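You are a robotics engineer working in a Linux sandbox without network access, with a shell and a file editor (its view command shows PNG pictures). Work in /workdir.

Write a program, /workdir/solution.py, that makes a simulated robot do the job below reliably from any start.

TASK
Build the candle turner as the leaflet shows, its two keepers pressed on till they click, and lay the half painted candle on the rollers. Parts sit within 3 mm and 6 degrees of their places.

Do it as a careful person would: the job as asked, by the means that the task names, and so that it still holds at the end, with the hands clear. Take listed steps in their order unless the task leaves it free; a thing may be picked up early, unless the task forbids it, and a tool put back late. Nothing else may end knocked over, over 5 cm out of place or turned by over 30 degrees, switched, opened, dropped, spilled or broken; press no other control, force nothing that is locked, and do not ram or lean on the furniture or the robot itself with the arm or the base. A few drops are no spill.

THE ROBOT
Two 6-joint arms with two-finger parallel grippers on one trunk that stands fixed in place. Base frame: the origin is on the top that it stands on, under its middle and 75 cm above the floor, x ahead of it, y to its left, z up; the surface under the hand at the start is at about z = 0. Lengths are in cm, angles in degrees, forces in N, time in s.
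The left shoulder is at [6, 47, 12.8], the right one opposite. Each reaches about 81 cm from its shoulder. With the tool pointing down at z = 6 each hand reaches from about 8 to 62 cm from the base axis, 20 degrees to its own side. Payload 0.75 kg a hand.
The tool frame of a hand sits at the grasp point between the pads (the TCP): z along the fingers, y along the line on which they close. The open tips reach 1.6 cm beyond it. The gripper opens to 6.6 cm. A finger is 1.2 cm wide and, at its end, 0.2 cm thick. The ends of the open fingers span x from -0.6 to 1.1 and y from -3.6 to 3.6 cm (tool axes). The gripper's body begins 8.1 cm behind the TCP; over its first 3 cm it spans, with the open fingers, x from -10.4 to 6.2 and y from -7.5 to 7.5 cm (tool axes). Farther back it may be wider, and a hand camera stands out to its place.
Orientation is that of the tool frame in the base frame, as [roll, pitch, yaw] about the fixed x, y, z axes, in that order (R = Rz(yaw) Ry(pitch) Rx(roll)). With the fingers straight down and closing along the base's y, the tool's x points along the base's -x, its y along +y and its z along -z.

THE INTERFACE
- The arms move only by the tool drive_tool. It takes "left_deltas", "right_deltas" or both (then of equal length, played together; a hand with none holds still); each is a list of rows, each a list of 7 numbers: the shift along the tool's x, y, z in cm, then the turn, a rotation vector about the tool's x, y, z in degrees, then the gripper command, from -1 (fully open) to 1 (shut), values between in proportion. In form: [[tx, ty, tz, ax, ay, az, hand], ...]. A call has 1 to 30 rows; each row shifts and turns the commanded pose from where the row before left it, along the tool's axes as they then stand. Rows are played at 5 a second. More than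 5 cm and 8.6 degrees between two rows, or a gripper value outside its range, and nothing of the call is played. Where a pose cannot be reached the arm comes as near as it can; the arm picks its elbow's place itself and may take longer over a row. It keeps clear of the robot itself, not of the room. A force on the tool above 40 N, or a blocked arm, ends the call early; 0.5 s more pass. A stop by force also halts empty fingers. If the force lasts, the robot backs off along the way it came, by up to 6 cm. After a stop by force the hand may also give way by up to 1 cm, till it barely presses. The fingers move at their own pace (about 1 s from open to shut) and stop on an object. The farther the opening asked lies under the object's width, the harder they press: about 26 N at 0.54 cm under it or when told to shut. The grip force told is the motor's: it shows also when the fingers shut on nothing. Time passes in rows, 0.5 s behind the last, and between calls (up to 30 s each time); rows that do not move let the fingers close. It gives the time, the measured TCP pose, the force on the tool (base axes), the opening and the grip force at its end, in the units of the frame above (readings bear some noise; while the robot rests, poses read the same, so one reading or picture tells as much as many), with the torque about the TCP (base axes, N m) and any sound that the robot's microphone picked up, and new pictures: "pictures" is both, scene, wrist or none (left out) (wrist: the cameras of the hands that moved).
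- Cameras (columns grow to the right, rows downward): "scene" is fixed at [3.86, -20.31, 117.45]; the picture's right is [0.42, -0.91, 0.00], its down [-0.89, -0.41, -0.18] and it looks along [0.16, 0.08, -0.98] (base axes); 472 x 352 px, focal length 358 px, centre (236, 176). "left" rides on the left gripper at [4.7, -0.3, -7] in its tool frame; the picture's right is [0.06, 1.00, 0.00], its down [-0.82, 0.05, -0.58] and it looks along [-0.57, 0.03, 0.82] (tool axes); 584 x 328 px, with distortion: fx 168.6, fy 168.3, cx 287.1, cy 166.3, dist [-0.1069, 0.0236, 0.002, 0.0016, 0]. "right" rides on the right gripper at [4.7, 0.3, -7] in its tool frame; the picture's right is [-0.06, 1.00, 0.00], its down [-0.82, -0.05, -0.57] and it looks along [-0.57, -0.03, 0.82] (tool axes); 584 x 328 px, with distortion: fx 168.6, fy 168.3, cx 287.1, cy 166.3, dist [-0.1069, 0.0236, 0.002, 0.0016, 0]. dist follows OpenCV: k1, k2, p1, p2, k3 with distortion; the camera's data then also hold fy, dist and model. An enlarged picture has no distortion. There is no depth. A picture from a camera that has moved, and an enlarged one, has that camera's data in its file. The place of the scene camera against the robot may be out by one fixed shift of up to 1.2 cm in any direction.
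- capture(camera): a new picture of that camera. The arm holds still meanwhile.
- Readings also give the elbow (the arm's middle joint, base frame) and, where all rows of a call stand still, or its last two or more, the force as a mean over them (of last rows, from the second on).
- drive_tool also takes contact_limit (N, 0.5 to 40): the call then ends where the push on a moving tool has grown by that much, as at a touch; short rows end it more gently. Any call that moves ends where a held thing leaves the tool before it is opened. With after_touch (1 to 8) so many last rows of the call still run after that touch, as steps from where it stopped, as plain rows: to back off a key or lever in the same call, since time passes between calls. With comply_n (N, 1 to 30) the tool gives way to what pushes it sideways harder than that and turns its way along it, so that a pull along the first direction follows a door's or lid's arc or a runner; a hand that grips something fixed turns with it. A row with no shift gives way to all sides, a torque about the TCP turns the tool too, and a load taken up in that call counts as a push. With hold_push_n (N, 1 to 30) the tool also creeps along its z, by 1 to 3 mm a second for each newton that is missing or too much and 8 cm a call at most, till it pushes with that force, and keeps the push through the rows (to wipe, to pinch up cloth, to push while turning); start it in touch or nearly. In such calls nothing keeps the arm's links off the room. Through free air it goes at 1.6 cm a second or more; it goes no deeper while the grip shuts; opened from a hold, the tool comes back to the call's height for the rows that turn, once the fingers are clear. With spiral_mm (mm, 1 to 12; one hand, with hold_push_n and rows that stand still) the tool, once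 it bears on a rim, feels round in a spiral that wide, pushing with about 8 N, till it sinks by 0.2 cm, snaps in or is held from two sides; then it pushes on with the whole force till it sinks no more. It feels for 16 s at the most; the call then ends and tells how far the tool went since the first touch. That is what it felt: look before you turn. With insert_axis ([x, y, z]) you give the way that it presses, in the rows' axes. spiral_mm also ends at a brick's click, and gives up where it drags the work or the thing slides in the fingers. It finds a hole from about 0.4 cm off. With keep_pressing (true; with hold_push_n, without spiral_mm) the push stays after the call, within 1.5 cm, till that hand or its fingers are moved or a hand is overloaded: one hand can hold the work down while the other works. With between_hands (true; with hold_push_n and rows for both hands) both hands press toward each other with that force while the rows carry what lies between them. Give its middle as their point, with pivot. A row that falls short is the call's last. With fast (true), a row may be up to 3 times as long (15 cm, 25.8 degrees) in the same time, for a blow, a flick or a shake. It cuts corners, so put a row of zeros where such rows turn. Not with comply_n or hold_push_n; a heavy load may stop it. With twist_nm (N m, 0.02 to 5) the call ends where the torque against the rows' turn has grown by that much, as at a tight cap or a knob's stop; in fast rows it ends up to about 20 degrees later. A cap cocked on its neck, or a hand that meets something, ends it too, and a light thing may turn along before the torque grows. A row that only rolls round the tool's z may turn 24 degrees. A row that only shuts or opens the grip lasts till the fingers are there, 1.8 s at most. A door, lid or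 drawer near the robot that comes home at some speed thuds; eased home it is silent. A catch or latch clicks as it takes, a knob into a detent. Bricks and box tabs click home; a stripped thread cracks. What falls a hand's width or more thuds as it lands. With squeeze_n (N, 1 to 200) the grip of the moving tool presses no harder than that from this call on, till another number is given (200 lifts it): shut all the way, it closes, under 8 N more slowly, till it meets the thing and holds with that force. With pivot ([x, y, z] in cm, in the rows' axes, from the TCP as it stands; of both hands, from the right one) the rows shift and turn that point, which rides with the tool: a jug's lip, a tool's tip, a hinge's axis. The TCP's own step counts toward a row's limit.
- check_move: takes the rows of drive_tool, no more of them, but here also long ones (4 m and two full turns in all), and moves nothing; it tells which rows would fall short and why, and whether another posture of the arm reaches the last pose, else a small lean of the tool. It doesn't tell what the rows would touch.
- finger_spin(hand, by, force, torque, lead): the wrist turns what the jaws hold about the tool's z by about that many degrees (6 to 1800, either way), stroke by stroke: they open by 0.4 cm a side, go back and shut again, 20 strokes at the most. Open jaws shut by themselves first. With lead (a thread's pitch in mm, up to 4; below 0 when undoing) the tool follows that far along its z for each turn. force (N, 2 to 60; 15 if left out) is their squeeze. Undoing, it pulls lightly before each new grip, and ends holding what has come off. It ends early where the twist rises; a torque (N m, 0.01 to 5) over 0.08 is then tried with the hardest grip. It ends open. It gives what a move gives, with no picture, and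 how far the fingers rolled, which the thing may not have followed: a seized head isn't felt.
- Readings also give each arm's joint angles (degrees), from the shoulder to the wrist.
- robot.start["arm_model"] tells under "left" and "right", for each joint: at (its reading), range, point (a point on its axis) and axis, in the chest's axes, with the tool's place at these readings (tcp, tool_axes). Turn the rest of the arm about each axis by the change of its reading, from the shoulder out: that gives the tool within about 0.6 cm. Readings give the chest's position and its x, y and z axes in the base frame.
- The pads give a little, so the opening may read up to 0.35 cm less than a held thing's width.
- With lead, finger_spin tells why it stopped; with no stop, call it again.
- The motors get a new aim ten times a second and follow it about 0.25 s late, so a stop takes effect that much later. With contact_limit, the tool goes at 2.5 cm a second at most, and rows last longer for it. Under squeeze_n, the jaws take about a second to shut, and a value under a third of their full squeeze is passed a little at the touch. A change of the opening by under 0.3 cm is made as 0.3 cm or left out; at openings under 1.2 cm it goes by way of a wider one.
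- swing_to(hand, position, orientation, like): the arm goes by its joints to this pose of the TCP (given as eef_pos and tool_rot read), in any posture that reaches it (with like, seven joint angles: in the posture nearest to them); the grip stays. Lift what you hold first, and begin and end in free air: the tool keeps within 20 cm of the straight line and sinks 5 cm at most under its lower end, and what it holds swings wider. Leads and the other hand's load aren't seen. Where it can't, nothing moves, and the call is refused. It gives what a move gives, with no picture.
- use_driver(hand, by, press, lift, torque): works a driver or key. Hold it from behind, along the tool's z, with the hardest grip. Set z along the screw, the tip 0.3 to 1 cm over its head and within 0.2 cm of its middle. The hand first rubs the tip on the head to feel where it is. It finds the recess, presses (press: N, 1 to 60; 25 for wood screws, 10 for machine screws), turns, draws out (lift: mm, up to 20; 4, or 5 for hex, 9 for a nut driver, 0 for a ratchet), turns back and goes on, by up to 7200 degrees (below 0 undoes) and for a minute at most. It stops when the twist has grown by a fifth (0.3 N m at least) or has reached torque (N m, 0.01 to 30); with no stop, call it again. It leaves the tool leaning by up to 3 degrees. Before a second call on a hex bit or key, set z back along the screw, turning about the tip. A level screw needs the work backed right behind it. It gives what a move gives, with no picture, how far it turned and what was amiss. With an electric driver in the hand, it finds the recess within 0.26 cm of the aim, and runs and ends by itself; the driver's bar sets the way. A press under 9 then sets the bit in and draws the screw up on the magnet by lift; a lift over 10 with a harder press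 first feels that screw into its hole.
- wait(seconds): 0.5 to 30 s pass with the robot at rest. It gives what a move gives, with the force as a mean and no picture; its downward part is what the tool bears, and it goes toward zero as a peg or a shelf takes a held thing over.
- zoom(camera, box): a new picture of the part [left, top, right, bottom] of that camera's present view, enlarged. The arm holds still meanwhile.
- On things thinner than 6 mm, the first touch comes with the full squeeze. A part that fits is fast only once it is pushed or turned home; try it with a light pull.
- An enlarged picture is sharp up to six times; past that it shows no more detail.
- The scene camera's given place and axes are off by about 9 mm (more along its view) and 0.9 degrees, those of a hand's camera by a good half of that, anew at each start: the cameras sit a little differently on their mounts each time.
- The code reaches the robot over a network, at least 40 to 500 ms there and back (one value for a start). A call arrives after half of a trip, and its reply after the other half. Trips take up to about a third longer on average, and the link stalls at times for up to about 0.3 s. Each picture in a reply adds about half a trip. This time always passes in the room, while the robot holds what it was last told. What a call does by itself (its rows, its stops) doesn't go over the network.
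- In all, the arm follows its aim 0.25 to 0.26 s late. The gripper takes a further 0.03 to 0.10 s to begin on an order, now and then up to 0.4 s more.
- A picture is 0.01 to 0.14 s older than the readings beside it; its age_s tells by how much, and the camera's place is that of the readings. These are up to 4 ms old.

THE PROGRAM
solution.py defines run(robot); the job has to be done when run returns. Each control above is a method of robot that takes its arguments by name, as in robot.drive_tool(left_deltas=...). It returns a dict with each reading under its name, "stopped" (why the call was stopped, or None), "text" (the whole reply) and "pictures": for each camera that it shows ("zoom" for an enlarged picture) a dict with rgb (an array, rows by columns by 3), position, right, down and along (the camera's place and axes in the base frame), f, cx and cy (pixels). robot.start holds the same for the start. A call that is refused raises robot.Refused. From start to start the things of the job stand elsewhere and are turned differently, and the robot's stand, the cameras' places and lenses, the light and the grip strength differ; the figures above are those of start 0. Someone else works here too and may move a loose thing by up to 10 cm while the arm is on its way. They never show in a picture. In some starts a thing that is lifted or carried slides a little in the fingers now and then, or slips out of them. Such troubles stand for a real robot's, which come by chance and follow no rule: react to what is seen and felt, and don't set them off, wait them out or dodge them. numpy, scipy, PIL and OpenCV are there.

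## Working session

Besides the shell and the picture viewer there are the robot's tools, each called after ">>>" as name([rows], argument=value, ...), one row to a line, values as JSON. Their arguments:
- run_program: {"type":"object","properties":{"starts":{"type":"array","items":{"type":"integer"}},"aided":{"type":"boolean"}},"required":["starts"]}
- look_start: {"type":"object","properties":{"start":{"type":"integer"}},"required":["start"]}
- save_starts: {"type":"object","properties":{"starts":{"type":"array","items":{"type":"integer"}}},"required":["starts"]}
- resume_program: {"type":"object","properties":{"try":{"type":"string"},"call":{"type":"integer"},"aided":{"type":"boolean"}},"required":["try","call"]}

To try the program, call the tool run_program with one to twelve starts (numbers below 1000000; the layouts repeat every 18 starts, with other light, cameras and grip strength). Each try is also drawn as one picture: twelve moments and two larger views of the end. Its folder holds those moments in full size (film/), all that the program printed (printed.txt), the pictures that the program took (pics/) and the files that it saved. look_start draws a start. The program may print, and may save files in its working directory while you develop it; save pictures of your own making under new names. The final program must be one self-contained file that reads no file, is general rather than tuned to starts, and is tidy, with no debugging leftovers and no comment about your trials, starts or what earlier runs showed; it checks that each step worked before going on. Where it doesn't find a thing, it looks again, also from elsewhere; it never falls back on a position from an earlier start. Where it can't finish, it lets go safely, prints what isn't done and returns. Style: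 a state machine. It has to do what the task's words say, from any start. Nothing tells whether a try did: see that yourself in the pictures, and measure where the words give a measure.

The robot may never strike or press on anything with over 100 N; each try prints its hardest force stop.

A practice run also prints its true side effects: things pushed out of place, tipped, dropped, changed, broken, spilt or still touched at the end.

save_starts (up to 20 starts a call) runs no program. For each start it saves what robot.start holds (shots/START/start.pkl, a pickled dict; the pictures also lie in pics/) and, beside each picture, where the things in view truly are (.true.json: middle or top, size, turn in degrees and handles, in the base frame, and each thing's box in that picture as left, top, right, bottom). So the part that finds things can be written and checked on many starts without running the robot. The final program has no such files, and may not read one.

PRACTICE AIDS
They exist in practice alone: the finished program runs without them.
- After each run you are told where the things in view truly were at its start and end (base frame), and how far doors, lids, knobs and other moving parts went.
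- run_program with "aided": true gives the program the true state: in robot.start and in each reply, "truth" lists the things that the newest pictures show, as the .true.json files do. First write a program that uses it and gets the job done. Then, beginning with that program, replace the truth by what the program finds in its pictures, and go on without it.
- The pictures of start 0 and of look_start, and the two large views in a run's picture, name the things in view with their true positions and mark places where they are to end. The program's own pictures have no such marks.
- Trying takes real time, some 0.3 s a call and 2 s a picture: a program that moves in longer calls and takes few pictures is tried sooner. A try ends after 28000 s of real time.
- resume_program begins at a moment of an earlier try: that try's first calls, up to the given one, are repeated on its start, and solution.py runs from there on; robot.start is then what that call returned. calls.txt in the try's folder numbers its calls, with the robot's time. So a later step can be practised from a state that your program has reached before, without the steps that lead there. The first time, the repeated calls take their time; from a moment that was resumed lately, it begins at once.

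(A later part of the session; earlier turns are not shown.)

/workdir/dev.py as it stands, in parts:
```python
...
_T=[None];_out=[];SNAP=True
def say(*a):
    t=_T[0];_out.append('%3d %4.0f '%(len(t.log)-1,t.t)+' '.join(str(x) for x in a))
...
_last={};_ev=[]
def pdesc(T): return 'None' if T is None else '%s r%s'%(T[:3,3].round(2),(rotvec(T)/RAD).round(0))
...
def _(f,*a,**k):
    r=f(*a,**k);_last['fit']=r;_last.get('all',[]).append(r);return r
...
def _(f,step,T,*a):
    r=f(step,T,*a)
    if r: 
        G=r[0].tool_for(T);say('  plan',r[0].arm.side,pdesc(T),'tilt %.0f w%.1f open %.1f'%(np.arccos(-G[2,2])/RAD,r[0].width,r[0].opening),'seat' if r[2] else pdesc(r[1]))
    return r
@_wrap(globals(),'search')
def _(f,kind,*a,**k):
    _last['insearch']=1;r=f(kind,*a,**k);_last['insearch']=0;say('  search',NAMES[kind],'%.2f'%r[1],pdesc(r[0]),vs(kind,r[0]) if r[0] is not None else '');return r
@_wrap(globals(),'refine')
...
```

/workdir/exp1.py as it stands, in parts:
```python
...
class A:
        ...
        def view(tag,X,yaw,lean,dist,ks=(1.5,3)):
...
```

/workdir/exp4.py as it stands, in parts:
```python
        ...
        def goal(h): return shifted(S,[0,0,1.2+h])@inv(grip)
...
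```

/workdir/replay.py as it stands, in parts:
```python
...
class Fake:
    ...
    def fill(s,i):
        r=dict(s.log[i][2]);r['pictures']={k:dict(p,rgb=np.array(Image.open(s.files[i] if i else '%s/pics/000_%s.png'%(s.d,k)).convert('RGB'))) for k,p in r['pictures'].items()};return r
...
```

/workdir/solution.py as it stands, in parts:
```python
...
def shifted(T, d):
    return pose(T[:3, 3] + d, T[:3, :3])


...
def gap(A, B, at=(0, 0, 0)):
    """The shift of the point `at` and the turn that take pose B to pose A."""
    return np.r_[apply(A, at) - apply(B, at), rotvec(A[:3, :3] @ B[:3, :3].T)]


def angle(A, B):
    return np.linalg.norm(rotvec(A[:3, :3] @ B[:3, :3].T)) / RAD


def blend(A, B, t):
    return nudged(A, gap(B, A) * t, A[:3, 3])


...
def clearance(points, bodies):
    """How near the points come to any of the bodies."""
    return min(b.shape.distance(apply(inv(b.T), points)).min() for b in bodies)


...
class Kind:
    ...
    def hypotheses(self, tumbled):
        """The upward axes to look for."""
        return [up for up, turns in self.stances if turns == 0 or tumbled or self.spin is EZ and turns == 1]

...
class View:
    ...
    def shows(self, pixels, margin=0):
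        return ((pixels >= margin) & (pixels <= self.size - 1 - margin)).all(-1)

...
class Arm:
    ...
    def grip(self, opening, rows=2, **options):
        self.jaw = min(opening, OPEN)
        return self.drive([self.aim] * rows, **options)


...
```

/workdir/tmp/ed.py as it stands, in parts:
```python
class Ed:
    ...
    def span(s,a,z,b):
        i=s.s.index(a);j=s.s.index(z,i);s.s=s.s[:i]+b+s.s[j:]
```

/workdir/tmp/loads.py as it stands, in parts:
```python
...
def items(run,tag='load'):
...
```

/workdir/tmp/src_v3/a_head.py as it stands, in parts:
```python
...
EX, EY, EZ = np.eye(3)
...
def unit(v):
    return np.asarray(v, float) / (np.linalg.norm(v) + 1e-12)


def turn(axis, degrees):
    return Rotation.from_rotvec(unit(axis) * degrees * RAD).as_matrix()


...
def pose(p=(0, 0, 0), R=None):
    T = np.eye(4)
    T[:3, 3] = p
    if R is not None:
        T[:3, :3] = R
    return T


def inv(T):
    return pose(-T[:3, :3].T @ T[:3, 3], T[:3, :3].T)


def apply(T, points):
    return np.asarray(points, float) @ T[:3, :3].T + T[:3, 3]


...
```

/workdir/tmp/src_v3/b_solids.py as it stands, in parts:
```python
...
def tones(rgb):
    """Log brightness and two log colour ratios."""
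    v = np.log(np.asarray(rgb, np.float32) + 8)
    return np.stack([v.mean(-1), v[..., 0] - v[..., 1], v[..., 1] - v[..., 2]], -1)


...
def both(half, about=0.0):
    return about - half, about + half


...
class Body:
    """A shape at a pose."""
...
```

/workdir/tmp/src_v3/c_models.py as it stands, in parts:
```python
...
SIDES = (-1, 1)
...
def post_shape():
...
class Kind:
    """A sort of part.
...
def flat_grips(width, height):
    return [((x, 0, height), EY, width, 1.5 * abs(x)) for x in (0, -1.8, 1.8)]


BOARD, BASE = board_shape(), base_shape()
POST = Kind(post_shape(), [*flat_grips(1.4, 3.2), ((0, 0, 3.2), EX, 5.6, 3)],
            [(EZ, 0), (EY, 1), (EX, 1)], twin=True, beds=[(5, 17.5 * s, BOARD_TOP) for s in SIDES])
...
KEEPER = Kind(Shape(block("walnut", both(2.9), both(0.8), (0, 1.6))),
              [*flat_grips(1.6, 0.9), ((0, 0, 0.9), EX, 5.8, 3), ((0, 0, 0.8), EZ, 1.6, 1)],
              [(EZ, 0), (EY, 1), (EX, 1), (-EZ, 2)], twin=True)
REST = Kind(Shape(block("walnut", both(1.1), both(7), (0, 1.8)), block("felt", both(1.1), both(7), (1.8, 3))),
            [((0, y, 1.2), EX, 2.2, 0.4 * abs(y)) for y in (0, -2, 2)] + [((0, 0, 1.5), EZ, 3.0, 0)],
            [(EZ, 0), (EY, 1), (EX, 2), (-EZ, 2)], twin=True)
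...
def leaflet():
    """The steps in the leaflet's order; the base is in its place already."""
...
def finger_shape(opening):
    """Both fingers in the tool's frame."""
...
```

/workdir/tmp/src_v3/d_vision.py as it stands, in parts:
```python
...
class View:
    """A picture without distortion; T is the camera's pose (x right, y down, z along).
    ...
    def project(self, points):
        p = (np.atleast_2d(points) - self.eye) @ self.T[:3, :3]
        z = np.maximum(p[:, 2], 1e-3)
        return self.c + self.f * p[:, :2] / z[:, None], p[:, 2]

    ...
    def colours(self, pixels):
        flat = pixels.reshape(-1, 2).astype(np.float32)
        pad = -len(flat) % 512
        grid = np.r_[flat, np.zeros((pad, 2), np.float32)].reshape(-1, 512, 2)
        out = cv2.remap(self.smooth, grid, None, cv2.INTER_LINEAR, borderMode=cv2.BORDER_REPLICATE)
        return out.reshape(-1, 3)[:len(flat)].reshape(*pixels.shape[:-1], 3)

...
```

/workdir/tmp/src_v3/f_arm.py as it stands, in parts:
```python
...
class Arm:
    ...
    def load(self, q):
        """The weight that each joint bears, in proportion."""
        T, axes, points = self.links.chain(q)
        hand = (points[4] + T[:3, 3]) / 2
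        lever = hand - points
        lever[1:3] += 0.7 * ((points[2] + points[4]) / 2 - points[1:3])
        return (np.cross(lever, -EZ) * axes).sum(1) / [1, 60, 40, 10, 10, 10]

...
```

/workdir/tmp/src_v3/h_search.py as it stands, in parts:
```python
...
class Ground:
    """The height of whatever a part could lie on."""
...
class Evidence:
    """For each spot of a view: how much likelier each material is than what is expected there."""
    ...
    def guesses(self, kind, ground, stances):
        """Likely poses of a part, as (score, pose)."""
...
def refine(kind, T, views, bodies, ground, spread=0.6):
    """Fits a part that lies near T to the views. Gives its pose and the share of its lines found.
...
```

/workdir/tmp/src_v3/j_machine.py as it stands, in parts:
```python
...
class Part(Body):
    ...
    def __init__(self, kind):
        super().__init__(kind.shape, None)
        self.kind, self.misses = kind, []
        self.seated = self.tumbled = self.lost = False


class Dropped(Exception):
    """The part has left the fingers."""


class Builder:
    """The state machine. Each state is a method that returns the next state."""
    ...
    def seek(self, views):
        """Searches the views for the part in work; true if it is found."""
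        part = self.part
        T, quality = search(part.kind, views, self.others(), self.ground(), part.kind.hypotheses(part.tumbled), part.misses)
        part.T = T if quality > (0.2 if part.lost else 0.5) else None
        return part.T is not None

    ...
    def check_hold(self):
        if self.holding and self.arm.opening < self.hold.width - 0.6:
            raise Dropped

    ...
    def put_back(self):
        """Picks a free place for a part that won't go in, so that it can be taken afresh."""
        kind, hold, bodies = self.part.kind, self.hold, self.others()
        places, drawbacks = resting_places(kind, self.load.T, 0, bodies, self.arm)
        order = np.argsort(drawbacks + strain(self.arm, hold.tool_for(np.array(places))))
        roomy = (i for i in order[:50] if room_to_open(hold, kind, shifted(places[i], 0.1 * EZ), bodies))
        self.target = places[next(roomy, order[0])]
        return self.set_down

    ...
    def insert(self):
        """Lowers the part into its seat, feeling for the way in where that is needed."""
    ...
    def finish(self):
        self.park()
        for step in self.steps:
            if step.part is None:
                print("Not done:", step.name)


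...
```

View /workdir/tmp/m.png

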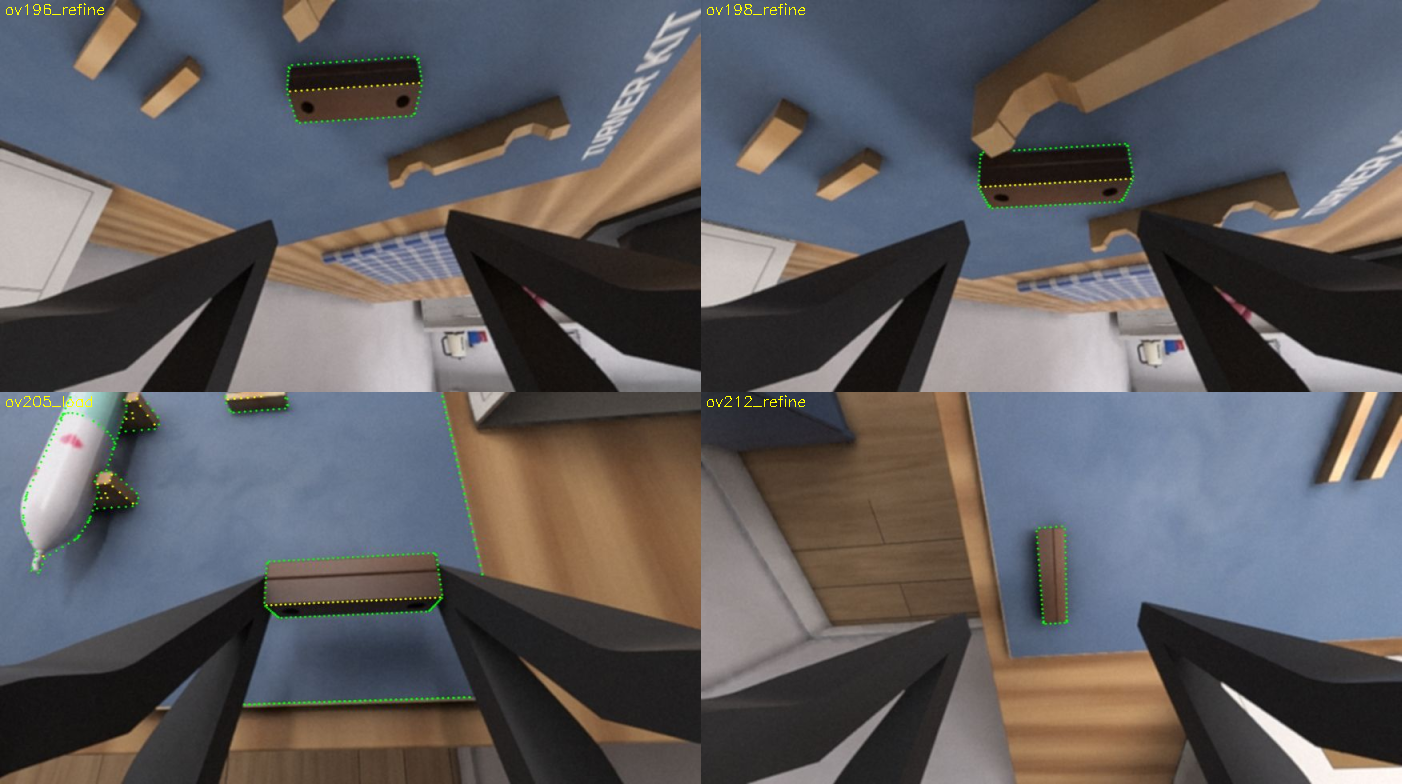

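```bash
cd /workdir && cat > tmp/keepers.py <<'EOF'
"""Collects close views of lying keepers from logged runs."""
import sys,glob,pickle,numpy as np
sys.path.insert(0,'/workdir')
import replay
def views(g,pattern,kind='KEEPER',limit=99):
    for d in sorted(glob.glob('/workdir/runs/'+pattern))[:limit]:
        try: f=replay.Fake(d);extra=pickle.load(open(d+'/log.pkl','rb'))[1]
        except Exception as e: continue
        steps=g['leaflet']()
        for e in extra:
            if e['tag']=='look' and not e['holding'] and steps[e['part']].kind is g[kind] and e['parts'][e['part']] is not None:
                if e['call'] not in f.files: continue
                r=f.fill(e['call']);v=g['View'](r['pictures']['zoom'],e['T']);v.cast=e['cast']
                v.limbs=[g['Body'](g['finger_shape'](e['opening']),g['inv'](e['mount']))]
                others=[g['Body'](g['BOARD'],np.eye(4)),g['Body'](g['BASE'],e['base'])]+[g['Body'](s.kind.shape,T) for i,(s,T) in enumerate(zip(steps,e['parts'])) if T is not None and i!=e['part']]
                yield d,e,v,others,r
def src():
    g={};exec(compile(''.join(open(f).read() for f in sorted(glob.glob('/workdir/src/*.py'))),'sol','exec'),g);return g
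EOF
cat > tmp/t_groove.py <<'EOF'
import sys;sys.path.insert(0,'/workdir/tmp')
from keepers import *
import cv2
g=src();globals().update({k:v for k,v in g.items() if not k.startswith('__')})
ground=Ground([Body(BOARD,np.eye(4)),Body(BASE,np.eye(4))])
tiles=[];prof=[]
for d,e,v,others,r in views(g,'025_start10[0-5]'):
    T=e['parts'][e['part']]
    if T[2,3]>3: continue
    T,found=refine(KEEPER,T,[v],others,ground,0.4)
    if found<0.6: continue
    eye=apply(inv(T),v.eye);s=np.sign(eye[1]);facing=abs(eye[1])/np.linalg.norm(eye)
    x,z=np.meshgrid(np.arange(-3.2,3.2,0.025),np.arange(1.8,-0.2,-0.025))
    P=np.stack([x,np.full_like(x,0.8*s),z],-1)
    im=v.colours(v.project(apply(T,P.reshape(-1,3)))[0]).reshape(*x.shape,3)
    if facing>0.25:
        tiles.append(np.clip(im*2,0,255).astype(np.uint8)[:,:,::-1]);lv=tones(im)[:,40:-40,0].mean(1);k=(z[:,0]>0.3)&(z[:,0]<1.35)
        print(d[-8:],e['call'],'facing %.2f'%facing,'dark at %.2f depth %.2f'%(z[k,0][lv[k].argmin()],np.median(lv[k])-lv[k].min()))
n=len(tiles)//4*4
cv2.imwrite('/workdir/tmp/m.png',np.vstack([np.hstack(tiles[i:i+4]) for i in range(0,n,4)]))
EOF
python3 tmp/t_groove.py
```

```text
start103 141 facing 0.59 dark at 0.60 depth 0.07
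start103 145 facing 0.67 dark at 0.55 depth 0.09
start104 144 facing 0.41 dark at 0.63 depth 0.06
start104 146 facing 0.37 dark at 0.30 depth 0.03
```

View /workdir/tmp/m.png

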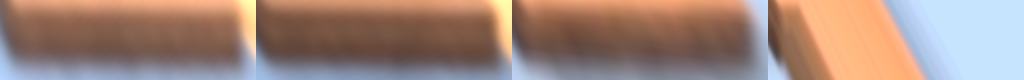

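```bash
cd /workdir && cat > tmp/t_groove2.py <<'EOF'
import sys;sys.path.insert(0,'/workdir/tmp')
from keepers import *
import cv2
g=src();globals().update({k:v for k,v in g.items() if not k.startswith('__')})
ground=Ground([Body(BOARD,np.eye(4)),Body(BASE,np.eye(4))])
tiles=[]
for d,e,v,others,r in views(g,'024_start82'):
    T=e['parts'][e['part']]
    if T[2,3]>3: continue
    T,found=refine(KEEPER,T,[v],others,ground,0.4)
    if found<0.55: continue
    row=[]
    c=KEEPER.shape.centre
    for a in (0,90,180,270):
        S=T@pose(c)@pose(R=turn(EX,a))@pose(-c)
        x,y=np.meshgrid(np.arange(-3.2,3.2,0.025),np.arange(1.0,-1.0,-0.025))
        P=np.stack([x,y,np.full_like(x,1.6)],-1)
        im=v.colours(v.project(apply(S,P.reshape(-1,3)))[0]).reshape(*x.shape,3)
        eye=apply(inv(S),v.eye)-[0,0,1.6];facing=eye[2]/np.linalg.norm(eye)
        row.append(np.clip(im*1.7*(facing>0.15),0,255).astype(np.uint8)[:,:,::-1])
        lv=tones(im)[:,60:-60,0].mean(1);k=np.abs(y[:,0])<0.5
        if facing>0.15: print(e['call'],a,'up %.1f facing %.2f'%(S[2,2],facing),'dark at %.2f depth %.2f'%(y[k,0][lv[k].argmin()],np.median(lv[k])-lv[k].min()))
    tiles.append(np.hstack(row))
cv2.imwrite('/workdir/tmp/m.png',np.vstack(tiles[:10]))
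EOF
python3 tmp/t_groove2.py
```

```text
142 0 up 1.0 facing 0.96 dark at -0.45 depth 0.02
144 0 up 1.0 facing 0.91 dark at -0.43 depth 0.05
155 0 up 1.0 facing 0.96 dark at -0.48 depth 0.02
157 0 up 1.0 facing 0.92 dark at 0.02 depth 0.01
181 0 up 1.0 facing 0.92 dark at 0.20 depth 0.01
183 0 up 1.0 facing 0.86 dark at 0.22 depth 0.02
196 0 up 0.0 facing 0.56 dark at -0.43 depth 0.04
196 270 up 1.0 facing 0.77 dark at -0.48 depth 0.04
198 0 up 0.0 facing 0.77 dark at -0.48 depth 0.09
198 270 up 1.0 facing 0.54 dark at -0.48 depth 0.06
212 0 up 1.0 facing 0.98 dark at -0.13 depth 0.10
214 0 up 1.0 facing 0.96 dark at -0.15 depth 0.14
276 0 up 1.0 facing 0.93 dark at -0.13 depth 0.09
278 0 up 1.0 facing 0.86 dark at -0.13 depth 0.11
348 0 up 1.0 facing 0.94 dark at -0.13 depth 0.09
350 0 up 1.0 facing 0.86 dark at -0.13 depth 0.10
```

View /workdir/tmp/m.png

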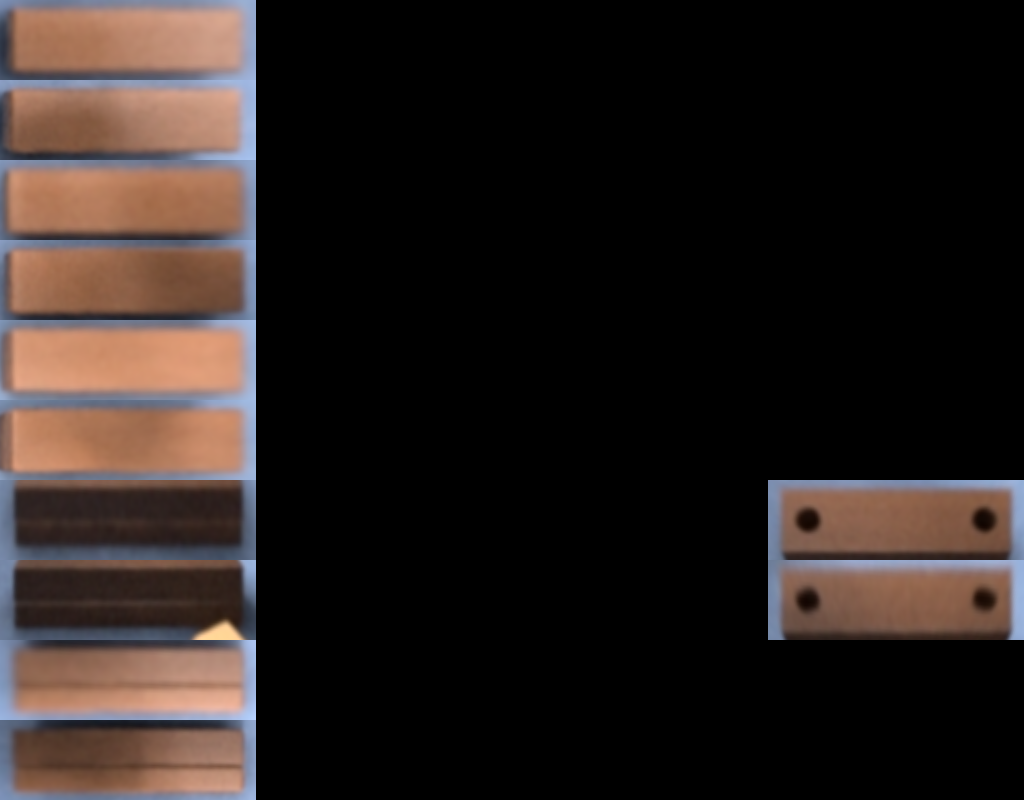

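```bash
cd /workdir && cat tmp/ed.py && cat > tmp/e1.py <<'EOF'
import sys;sys.path.insert(0,'/workdir/tmp')
from ed import Ed
with Ed('src/c_models.py') as r:
    r("POST = Kind(post_shape(), [*flat_grips(1.4, 3.2), ((0, 0, 3.2), EX, 5.6, 3)],",
      "POST = Kind(post_shape(), [*flat_grips(1.4, 3.2), ((0, 0, 3.2), EX, 5.6, 3), ((0, 0, 3.05), EZ, 6.1, 5)],")
    r("""              [(EZ, 0), (EY, 1), (EX, 1), (-EZ, 2)], twin=True)
REST""","""              [(EZ, 0), (EY, 1), (EX, 1), (-EZ, 2)], twin=True)
# What tells a keeper's faces apart, as (points, normal, step to plain wood): two holes and a seam.
KEEPER_MARKS = [(np.array([(x, 0, 0) for x in both(2.2)]), -EZ, 0.5 * EY),
                *[(np.array([(x, 0.8 * s, 0.95) for x in np.arange(-2, 2.1, 0.2)]), s * EY, 0.22 * EZ) for s in SIDES]]
REST""")
with Ed('src/h_search.py') as r:
    r("def search(kind, views",'''def true_roll(T, view):
    """A keeper's outline is alike on all four sides: gives the pose at which its marks show best."""
    def showing(S):
        score = 0.04 * S[2, 2]
        for points, normal, step in KEEPER_MARKS:
            facing = unit(view.eye - apply(S, points.mean(0))) @ S[:3, :3] @ normal
            left, middle, right = (tones(view.colours(view.project(apply(S, points + k * step))[0]))[:, 0]
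                                   for k in (-1, 0, 1))
            score += (facing > 0.35) * facing * min(abs(np.median(middle - (left + right) / 2)), 0.5)
        return score

    middle = pose(KEEPER.shape.centre)
    return max((T @ middle @ pose(R=turn(EX, a)) @ inv(middle) for a in range(0, 360, 90)), key=showing)


def search(kind, views''')
EOF
python3 tmp/e1.py && cat > tmp/t_roll.py <<'EOF'
import sys;sys.path.insert(0,'/workdir/tmp')
from keepers import *
import re
s=''.join(open(f).read() for f in sorted(glob.glob('/workdir/src/*.py'))).replace("    middle = pose(KEEPER.shape.centre)\n","    middle = pose(KEEPER.shape.centre)\n    globals()['SC']=[(round((T @ middle @ pose(R=turn(EX, a)) @ inv(middle))[2,2]),round(float(showing(T @ middle @ pose(R=turn(EX, a)) @ inv(middle))),3)) for a in range(0, 360, 90)]\n")
g={};exec(s,g);globals().update({k:v for k,v in g.items() if not k.startswith('__')})
ground=Ground([Body(BOARD,np.eye(4)),Body(BASE,np.eye(4))])
for pat in sys.argv[1:]:
  m=[]
  for d,e,v,others,r in views(g,pat):
    T=e['parts'][e['part']]
    if T[2,3]>3: continue
    T,found=refine(KEEPER,T,[v],others,ground,0.4)
    if found<0.55: continue
    S=true_roll(T,v);sc=g['SC'];mg=max(x for u,x in sc if u>0.5)-max(x for u,x in sc if u<0.5);m.append(mg)
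    if mg<0.015: print(d[-8:],e['call'],'%.2f'%found,sc)
  print(pat,len(m),np.percentile(m,[0,5,50]))
EOF
python3 tmp/t_roll.py 024_start82 '025_*' '023_*'
```

```text
class Ed:
    def __init__(s,p): s.p='/workdir/'+p;s.s=open(s.p).read()
    def __enter__(s): return s
    def __exit__(s,t,*a):
        if t is None: open(s.p,'w').write(s.s)
    def __call__(s,a,b):
        assert s.s.count(a)==1,(s.s.count(a),a)
        s.s=s.s.replace(a,b)
    def span(s,a,z,b):
        i=s.s.index(a);j=s.s.index(z,i);s.s=s.s[:i]+b+s.s[j:]
_start82 196 0.67 [(0, 0.005), (-1, 0.399), (0, 0.094), (1, 0.085)]
_start82 198 0.63 [(0, 0.005), (-1, 0.358), (0, 0.115), (1, 0.15)]
_start82 212 0.94 [(1, 0.04), (0, 0.168), (-1, 0.03), (0, 0.071)]
_start82 214 0.81 [(1, 0.04), (0, 0.221), (-1, 0.008), (0, 0.052)]
_start82 276 0.86 [(1, 0.04), (0, 0.147), (-1, 0.035), (0, 0.064)]
_start82 278 0.76 [(1, 0.04), (0, 0.133), (-1, -0.006), (0, 0.057)]
_start82 348 0.80 [(1, 0.04), (0, 0.143), (-1, 0.032), (0, 0.067)]
_start82 350 0.82 [(1, 0.04), (0, 0.136), (-1, -0.008), (0, 0.055)]
024_start82 14 [-0.314  -0.2451 -0.0945]
start103 141 0.92 [(1, 0.047), (0, 0.08), (-1, 0.009), (0, 0.002)]
start103 145 0.89 [(1, 0.061), (0, 0.066), (-1, 0.018), (0, 0.001)]
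start104 144 0.95 [(1, 0.041), (0, 0.064), (-1, -0.019), (0, 0.006)]
025_* 78 [-0.033   0.0167  0.033 ]
_start85 137 0.93 [(1, 0.06), (0, 0.057), (-1, 0.003), (0, 0.001)]
023_* 76 [0.003 0.025 0.032]
```

```bash
cd /workdir && cat > tmp/e2.py <<'EOF'
import sys;sys.path.insert(0,'/workdir/tmp')
from ed import Ed
with Ed('src/h_search.py') as r:
    r.span("def true_roll","def search",'''def true_roll(T, view):
    """A keeper's outline is alike on all four sides: gives the pose at which its marks show best."""
    def showing(S):
        score = 0.07 * S[2, 2]
        for points, normal, step in KEEPER_MARKS:
            facing = unit(view.eye - apply(S, points.mean(0))) @ S[:3, :3] @ normal
            left, middle, right = (tones(view.colours(view.project(apply(S, points + k * step))[0]))[:, 0]
                                   for k in (-1, 0, 1))
            score += (facing > 0.35) * facing * min(abs(np.median(middle - (left + right) / 2)), 0.5)
        return score

    centre = pose(KEEPER.shape.centre)
    return max((T @ centre @ pose(R=turn(EX, a)) @ inv(centre) for a in range(0, 360, 90)), key=showing)


''')
EOF
python3 tmp/e2.py; cat > tmp/t_post.py <<'EOF'
import sys;sys.path.insert(0,'/workdir/tmp')
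from keepers import *
import time
g=src();globals().update({k:v for k,v in g.items() if not k.startswith('__')})
np.set_printoptions(suppress=True,precision=2,linewidth=200)
d='/workdir/runs/024_start79';f=replay.Fake(d);extra=pickle.load(open(d+'/log.pkl','rb'))[1];steps=leaflet()
ground=Ground([Body(BOARD,np.eye(4)),Body(BASE,np.eye(4))])
for e in extra:
    if e['tag']=='look' and e['call'] in (35,39,44):
        r=f.fill(e['call']);v=View(r['pictures']['zoom'],e['T']);v.cast=e['cast'];v.limbs=[Body(finger_shape(e['opening']),inv(e['mount']))]
        others=[Body(BOARD,np.eye(4)),Body(BASE,e['base'])]+[Body(s.kind.shape,T) for i,(s,T) in enumerate(zip(steps,e['parts'])) if T is not None and i!=e['part']]
        ev=Evidence(v,others);t=time.time();gs=sorted(ev.guesses(POST,ground,[EZ,EY,EX]),key=lambda x:-x[0]);print('call',e['call'],len(gs),time.time()-t)
        out=[];t=time.time()
        for i,(s,T) in enumerate(gs[:60]):
            S,found=refine(POST,T,[v],others,ground);out.append((found,i,s,ev.score(POST,S[:3,:3],S[None,:3,3])[0],apply(S,POST.shape.centre),S[:3,2]))
        print('t',time.time()-t)
        for o in sorted(out,key=lambda o:-o[0])[:7]: print('  found %.2f rank %d guess %.2f score %.2f'%o[:4],*o[4:])
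EOF
python3 tmp/t_post.py
```

```text
call 35 182 0.2794346809387207
t 2.4784388542175293
  found 0.79 rank 37 guess 1.42 score 1.56 [  2.49 -12.38   2.84] [-0.05  0.91  0.4 ]
  found 0.60 rank 54 guess 1.37 score 1.36 [  1.5  -12.37   4.78] [-0.61  0.74  0.3 ]
  found 0.53 rank 32 guess 1.44 score 1.27 [  2.65 -15.48   4.54] [ 0.71 -0.7   0.01]
  found 0.53 rank 40 guess 1.41 score 1.54 [  2.72 -14.44   4.21] [ 0.79 -0.6   0.15]
  found 0.52 rank 8 guess 1.65 score 1.61 [  1.77 -12.85   3.82] [-0.6   0.8  -0.01]
  found 0.50 rank 59 guess 1.36 score 1.49 [  2.07 -13.66   4.  ] [ 0.7  -0.71 -0.  ]
  found 0.49 rank 26 guess 1.47 score 1.43 [  2.38 -12.96   2.63] [-1.   -0.06 -0.  ]
call 39 182 0.27660179138183594
t 2.7010202407836914
  found 0.85 rank 50 guess 1.40 score 1.63 [  2.51 -12.38   3.02] [-0.06  0.9   0.42]
  found 0.81 rank 52 guess 1.39 score 1.67 [  2.49 -12.38   2.99] [-0.05  0.89  0.45]
  found 0.80 rank 28 guess 1.48 score 1.64 [  2.47 -12.39   2.84] [-0.05  0.91  0.41]
  found 0.80 rank 46 guess 1.42 score 1.64 [  2.47 -12.39   2.84] [-0.05  0.91  0.41]
  found 0.57 rank 22 guess 1.54 score 1.63 [  2.01 -12.43   2.  ] [-0.97 -0.14  0.18]
  found 0.55 rank 51 guess 1.40 score 1.61 [  2.09 -12.5    2.29] [-0.96 -0.16  0.24]
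  found 0.48 rank 45 guess 1.42 score 1.73 [  2.29 -13.03   2.75] [-1.   -0.08  0.  ]
call 44 182 0.2795071601867676
t 2.7074530124664307
  found 0.76 rank 58 guess 1.36 score 1.74 [  2.47 -12.38   2.84] [-0.05  0.91  0.41]
  found 0.76 rank 46 guess 1.41 score 1.74 [  2.47 -12.38   2.84] [-0.05  0.91  0.41]
  found 0.76 rank 36 guess 1.43 score 1.74 [  2.46 -12.38   2.84] [-0.05  0.91  0.41]
  found 0.66 rank 47 guess 1.40 score 1.88 [  2.83 -13.13   1.74] [1.   0.05 0.08]
  found 0.59 rank 45 guess 1.41 score 1.89 [  2.08 -12.99   1.92] [-0.97 -0.14  0.21]
  found 0.59 rank 39 guess 1.43 score 1.70 [  2.08 -12.7    2.22] [-0.94 -0.18  0.27]
  found 0.55 rank 31 guess 1.45 score 1.76 [  2.48 -12.25   3.01] [-0.09  0.92  0.37]
```

```bash
cd /workdir && cat > tmp/e3.py <<'EOF'
import sys;sys.path.insert(0,'/workdir/tmp')
from ed import Ed
with Ed('src/h_search.py') as r:
    i=r.s.index("def search(kind")
    r.s=r.s[:i]+'''def search(part, views, bodies, ground):
    """The part's pose that fits best of all in the views, or None, and how well it fits.

    Places near two of the earlier misses are left out. A part that has tumbled may lie in
    any way, so many more guesses are followed up.
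    """
    kind, evidence = part.kind, [Evidence(v, bodies) for v in views]
    guesses = [g for e in evidence for g in e.guesses(kind, ground, kind.hypotheses(part.tumbled))]
    tried, best = [], (None, 0.0)
    for score, T in sorted(guesses, key=lambda g: -g[0]):
        if score < 0.25 or len(tried) == (120 if part.tumbled else 5):
            break
        middle = apply(T, kind.shape.centre)
        barred = clearance(middle[None], bodies) < -0.3 or sum(np.linalg.norm(middle - p) < 2 for p in part.misses) > 1
        repeated = any(np.linalg.norm(middle - p) < 2.5 and up @ T[2, :3] > 0.5 for p, up in tried)
        if barred or repeated and not part.tumbled:
            continue
        tried.append((middle, T[2, :3]))
        seen = [e for e in evidence if e.view.shows(e.view.project(middle)[0][0])]
        if seen:
            T, found = refine(kind, T, [e.view for e in seen], bodies, ground)
            score = max(e.score(kind, T[:3, :3], T[None, :3, 3])[0] for e in seen) - 0.15 * (T[2, 2] < 0.5)
            if found > 0.35 and found * score > best[1] and clearance(apply(T, [kind.shape.centre]), bodies) > -0.3:
                best = (part.told_apart(T, seen[0].view), found * score)
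    return best


'''
with Ed('src/j_machine.py') as r:
    r("""        self.seated = self.tumbled = self.lost = False
""","""        self.seated = self.tumbled = self.lost = False

    def told_apart(self, T, view):
        \"\"\"Of the poses that look like T in outline, the one that the view bears out.\"\"\"
        return true_roll(T, view) if self.tumbled and self.kind is KEEPER else T
""")
    r("""search(part.kind, views, self.others(), self.ground(), part.kind.hypotheses(part.tumbled), part.misses)""","search(part, views, self.others(), self.ground())")
    r("""            part.T = T
            if np.linalg.norm(gap(T, planned)[:3]) > 1.5 or angle(T, planned) > 15:""","""            part.T = part.told_apart(T, view) if height else T
            if np.linalg.norm(gap(part.T, planned)[:3]) > 1.5 or angle(part.T, planned) > 15:""")
    r("""        self.target = places[next(roomy, order[0])]
""","""        self.target, self.part.tumbled = places[next(roomy, order[0])], True
""")
with Ed('dev.py') as r:
    r("""def _(f,kind,*a,**k):
    _last['insearch']=1;r=f(kind,*a,**k);""","""def _(f,part,*a,**k):
    kind=part.kind;_last['insearch']=1;r=f(part,*a,**k);""")
EOF
python3 tmp/e3.py; cat > tmp/tail_drop.py <<'EOF'


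# drops parts on purpose; ONLY = words in the step names, LAST = number of steps run
_dice=[None];_dropped={}
def _drop(s,f):
    say('DROP',s.step.name,f,pdesc(s.load.T));_ev.append('DROP %s %.2f'%(s.step.name,f));_dropped[s.step.name]=None
    s.arm.grip(s.hold.width+0.7,rows=2);s.arm.grip(0,rows=3);s.check_hold()
_tr=Builder.travel
def _t(s,goal):
    if _dice[0] is None: _dice[0]=np.random.default_rng(int(_T[0].start['pictures']['scene']['rgb'].sum())+SEED)
    if s.holding and s.step.name not in _dropped and any(w in s.step.name for w in ONLY):
        _dropped[s.step.name]=f=_dice[0].choice(WHEN) if _dice[0].random()<P_DROP else None
        if f is not None and f<=1:
            a=s.arm.tool
            if f: _tr(s,goal if f==1 else shifted(blend(a,goal,f),(max(a[2,3],goal[2,3])-blend(a,goal,f)[2,3]+0.5)*EZ))
            _drop(s,f)
    return _tr(s,goal)
Builder.travel=_t
_dn=Builder.down_to
def _d(s,*a,**k):
    r=_dn(s,*a,**k)
    if _dropped.get(s.step.name)==2: _drop(s,2)
    return r
Builder.down_to=_d
_ch=Builder.choose
def _c(s):
    r=_ch(s)
    return s.finish if s.step is not None and s.steps.index(s.step)>=LAST else r
_c.__name__='choose';Builder.choose=_c
EOF
cat > tmp/cfg.py <<'EOF'
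SEED=0;P_DROP=1;ONLY=['post'];LAST=2;WHEN=[0,0.3,0.6,1,1,2]
EOF
./build.sh dev tmp/tail_drop.py tmp/cfg.py && sed -i 's/^        for step in self.steps:$/&/' solution.py && python3 replay.py runs/025_start100 40 | tail -2
```

```text
retries ['right post:bring']
ended call 40: zoom
```

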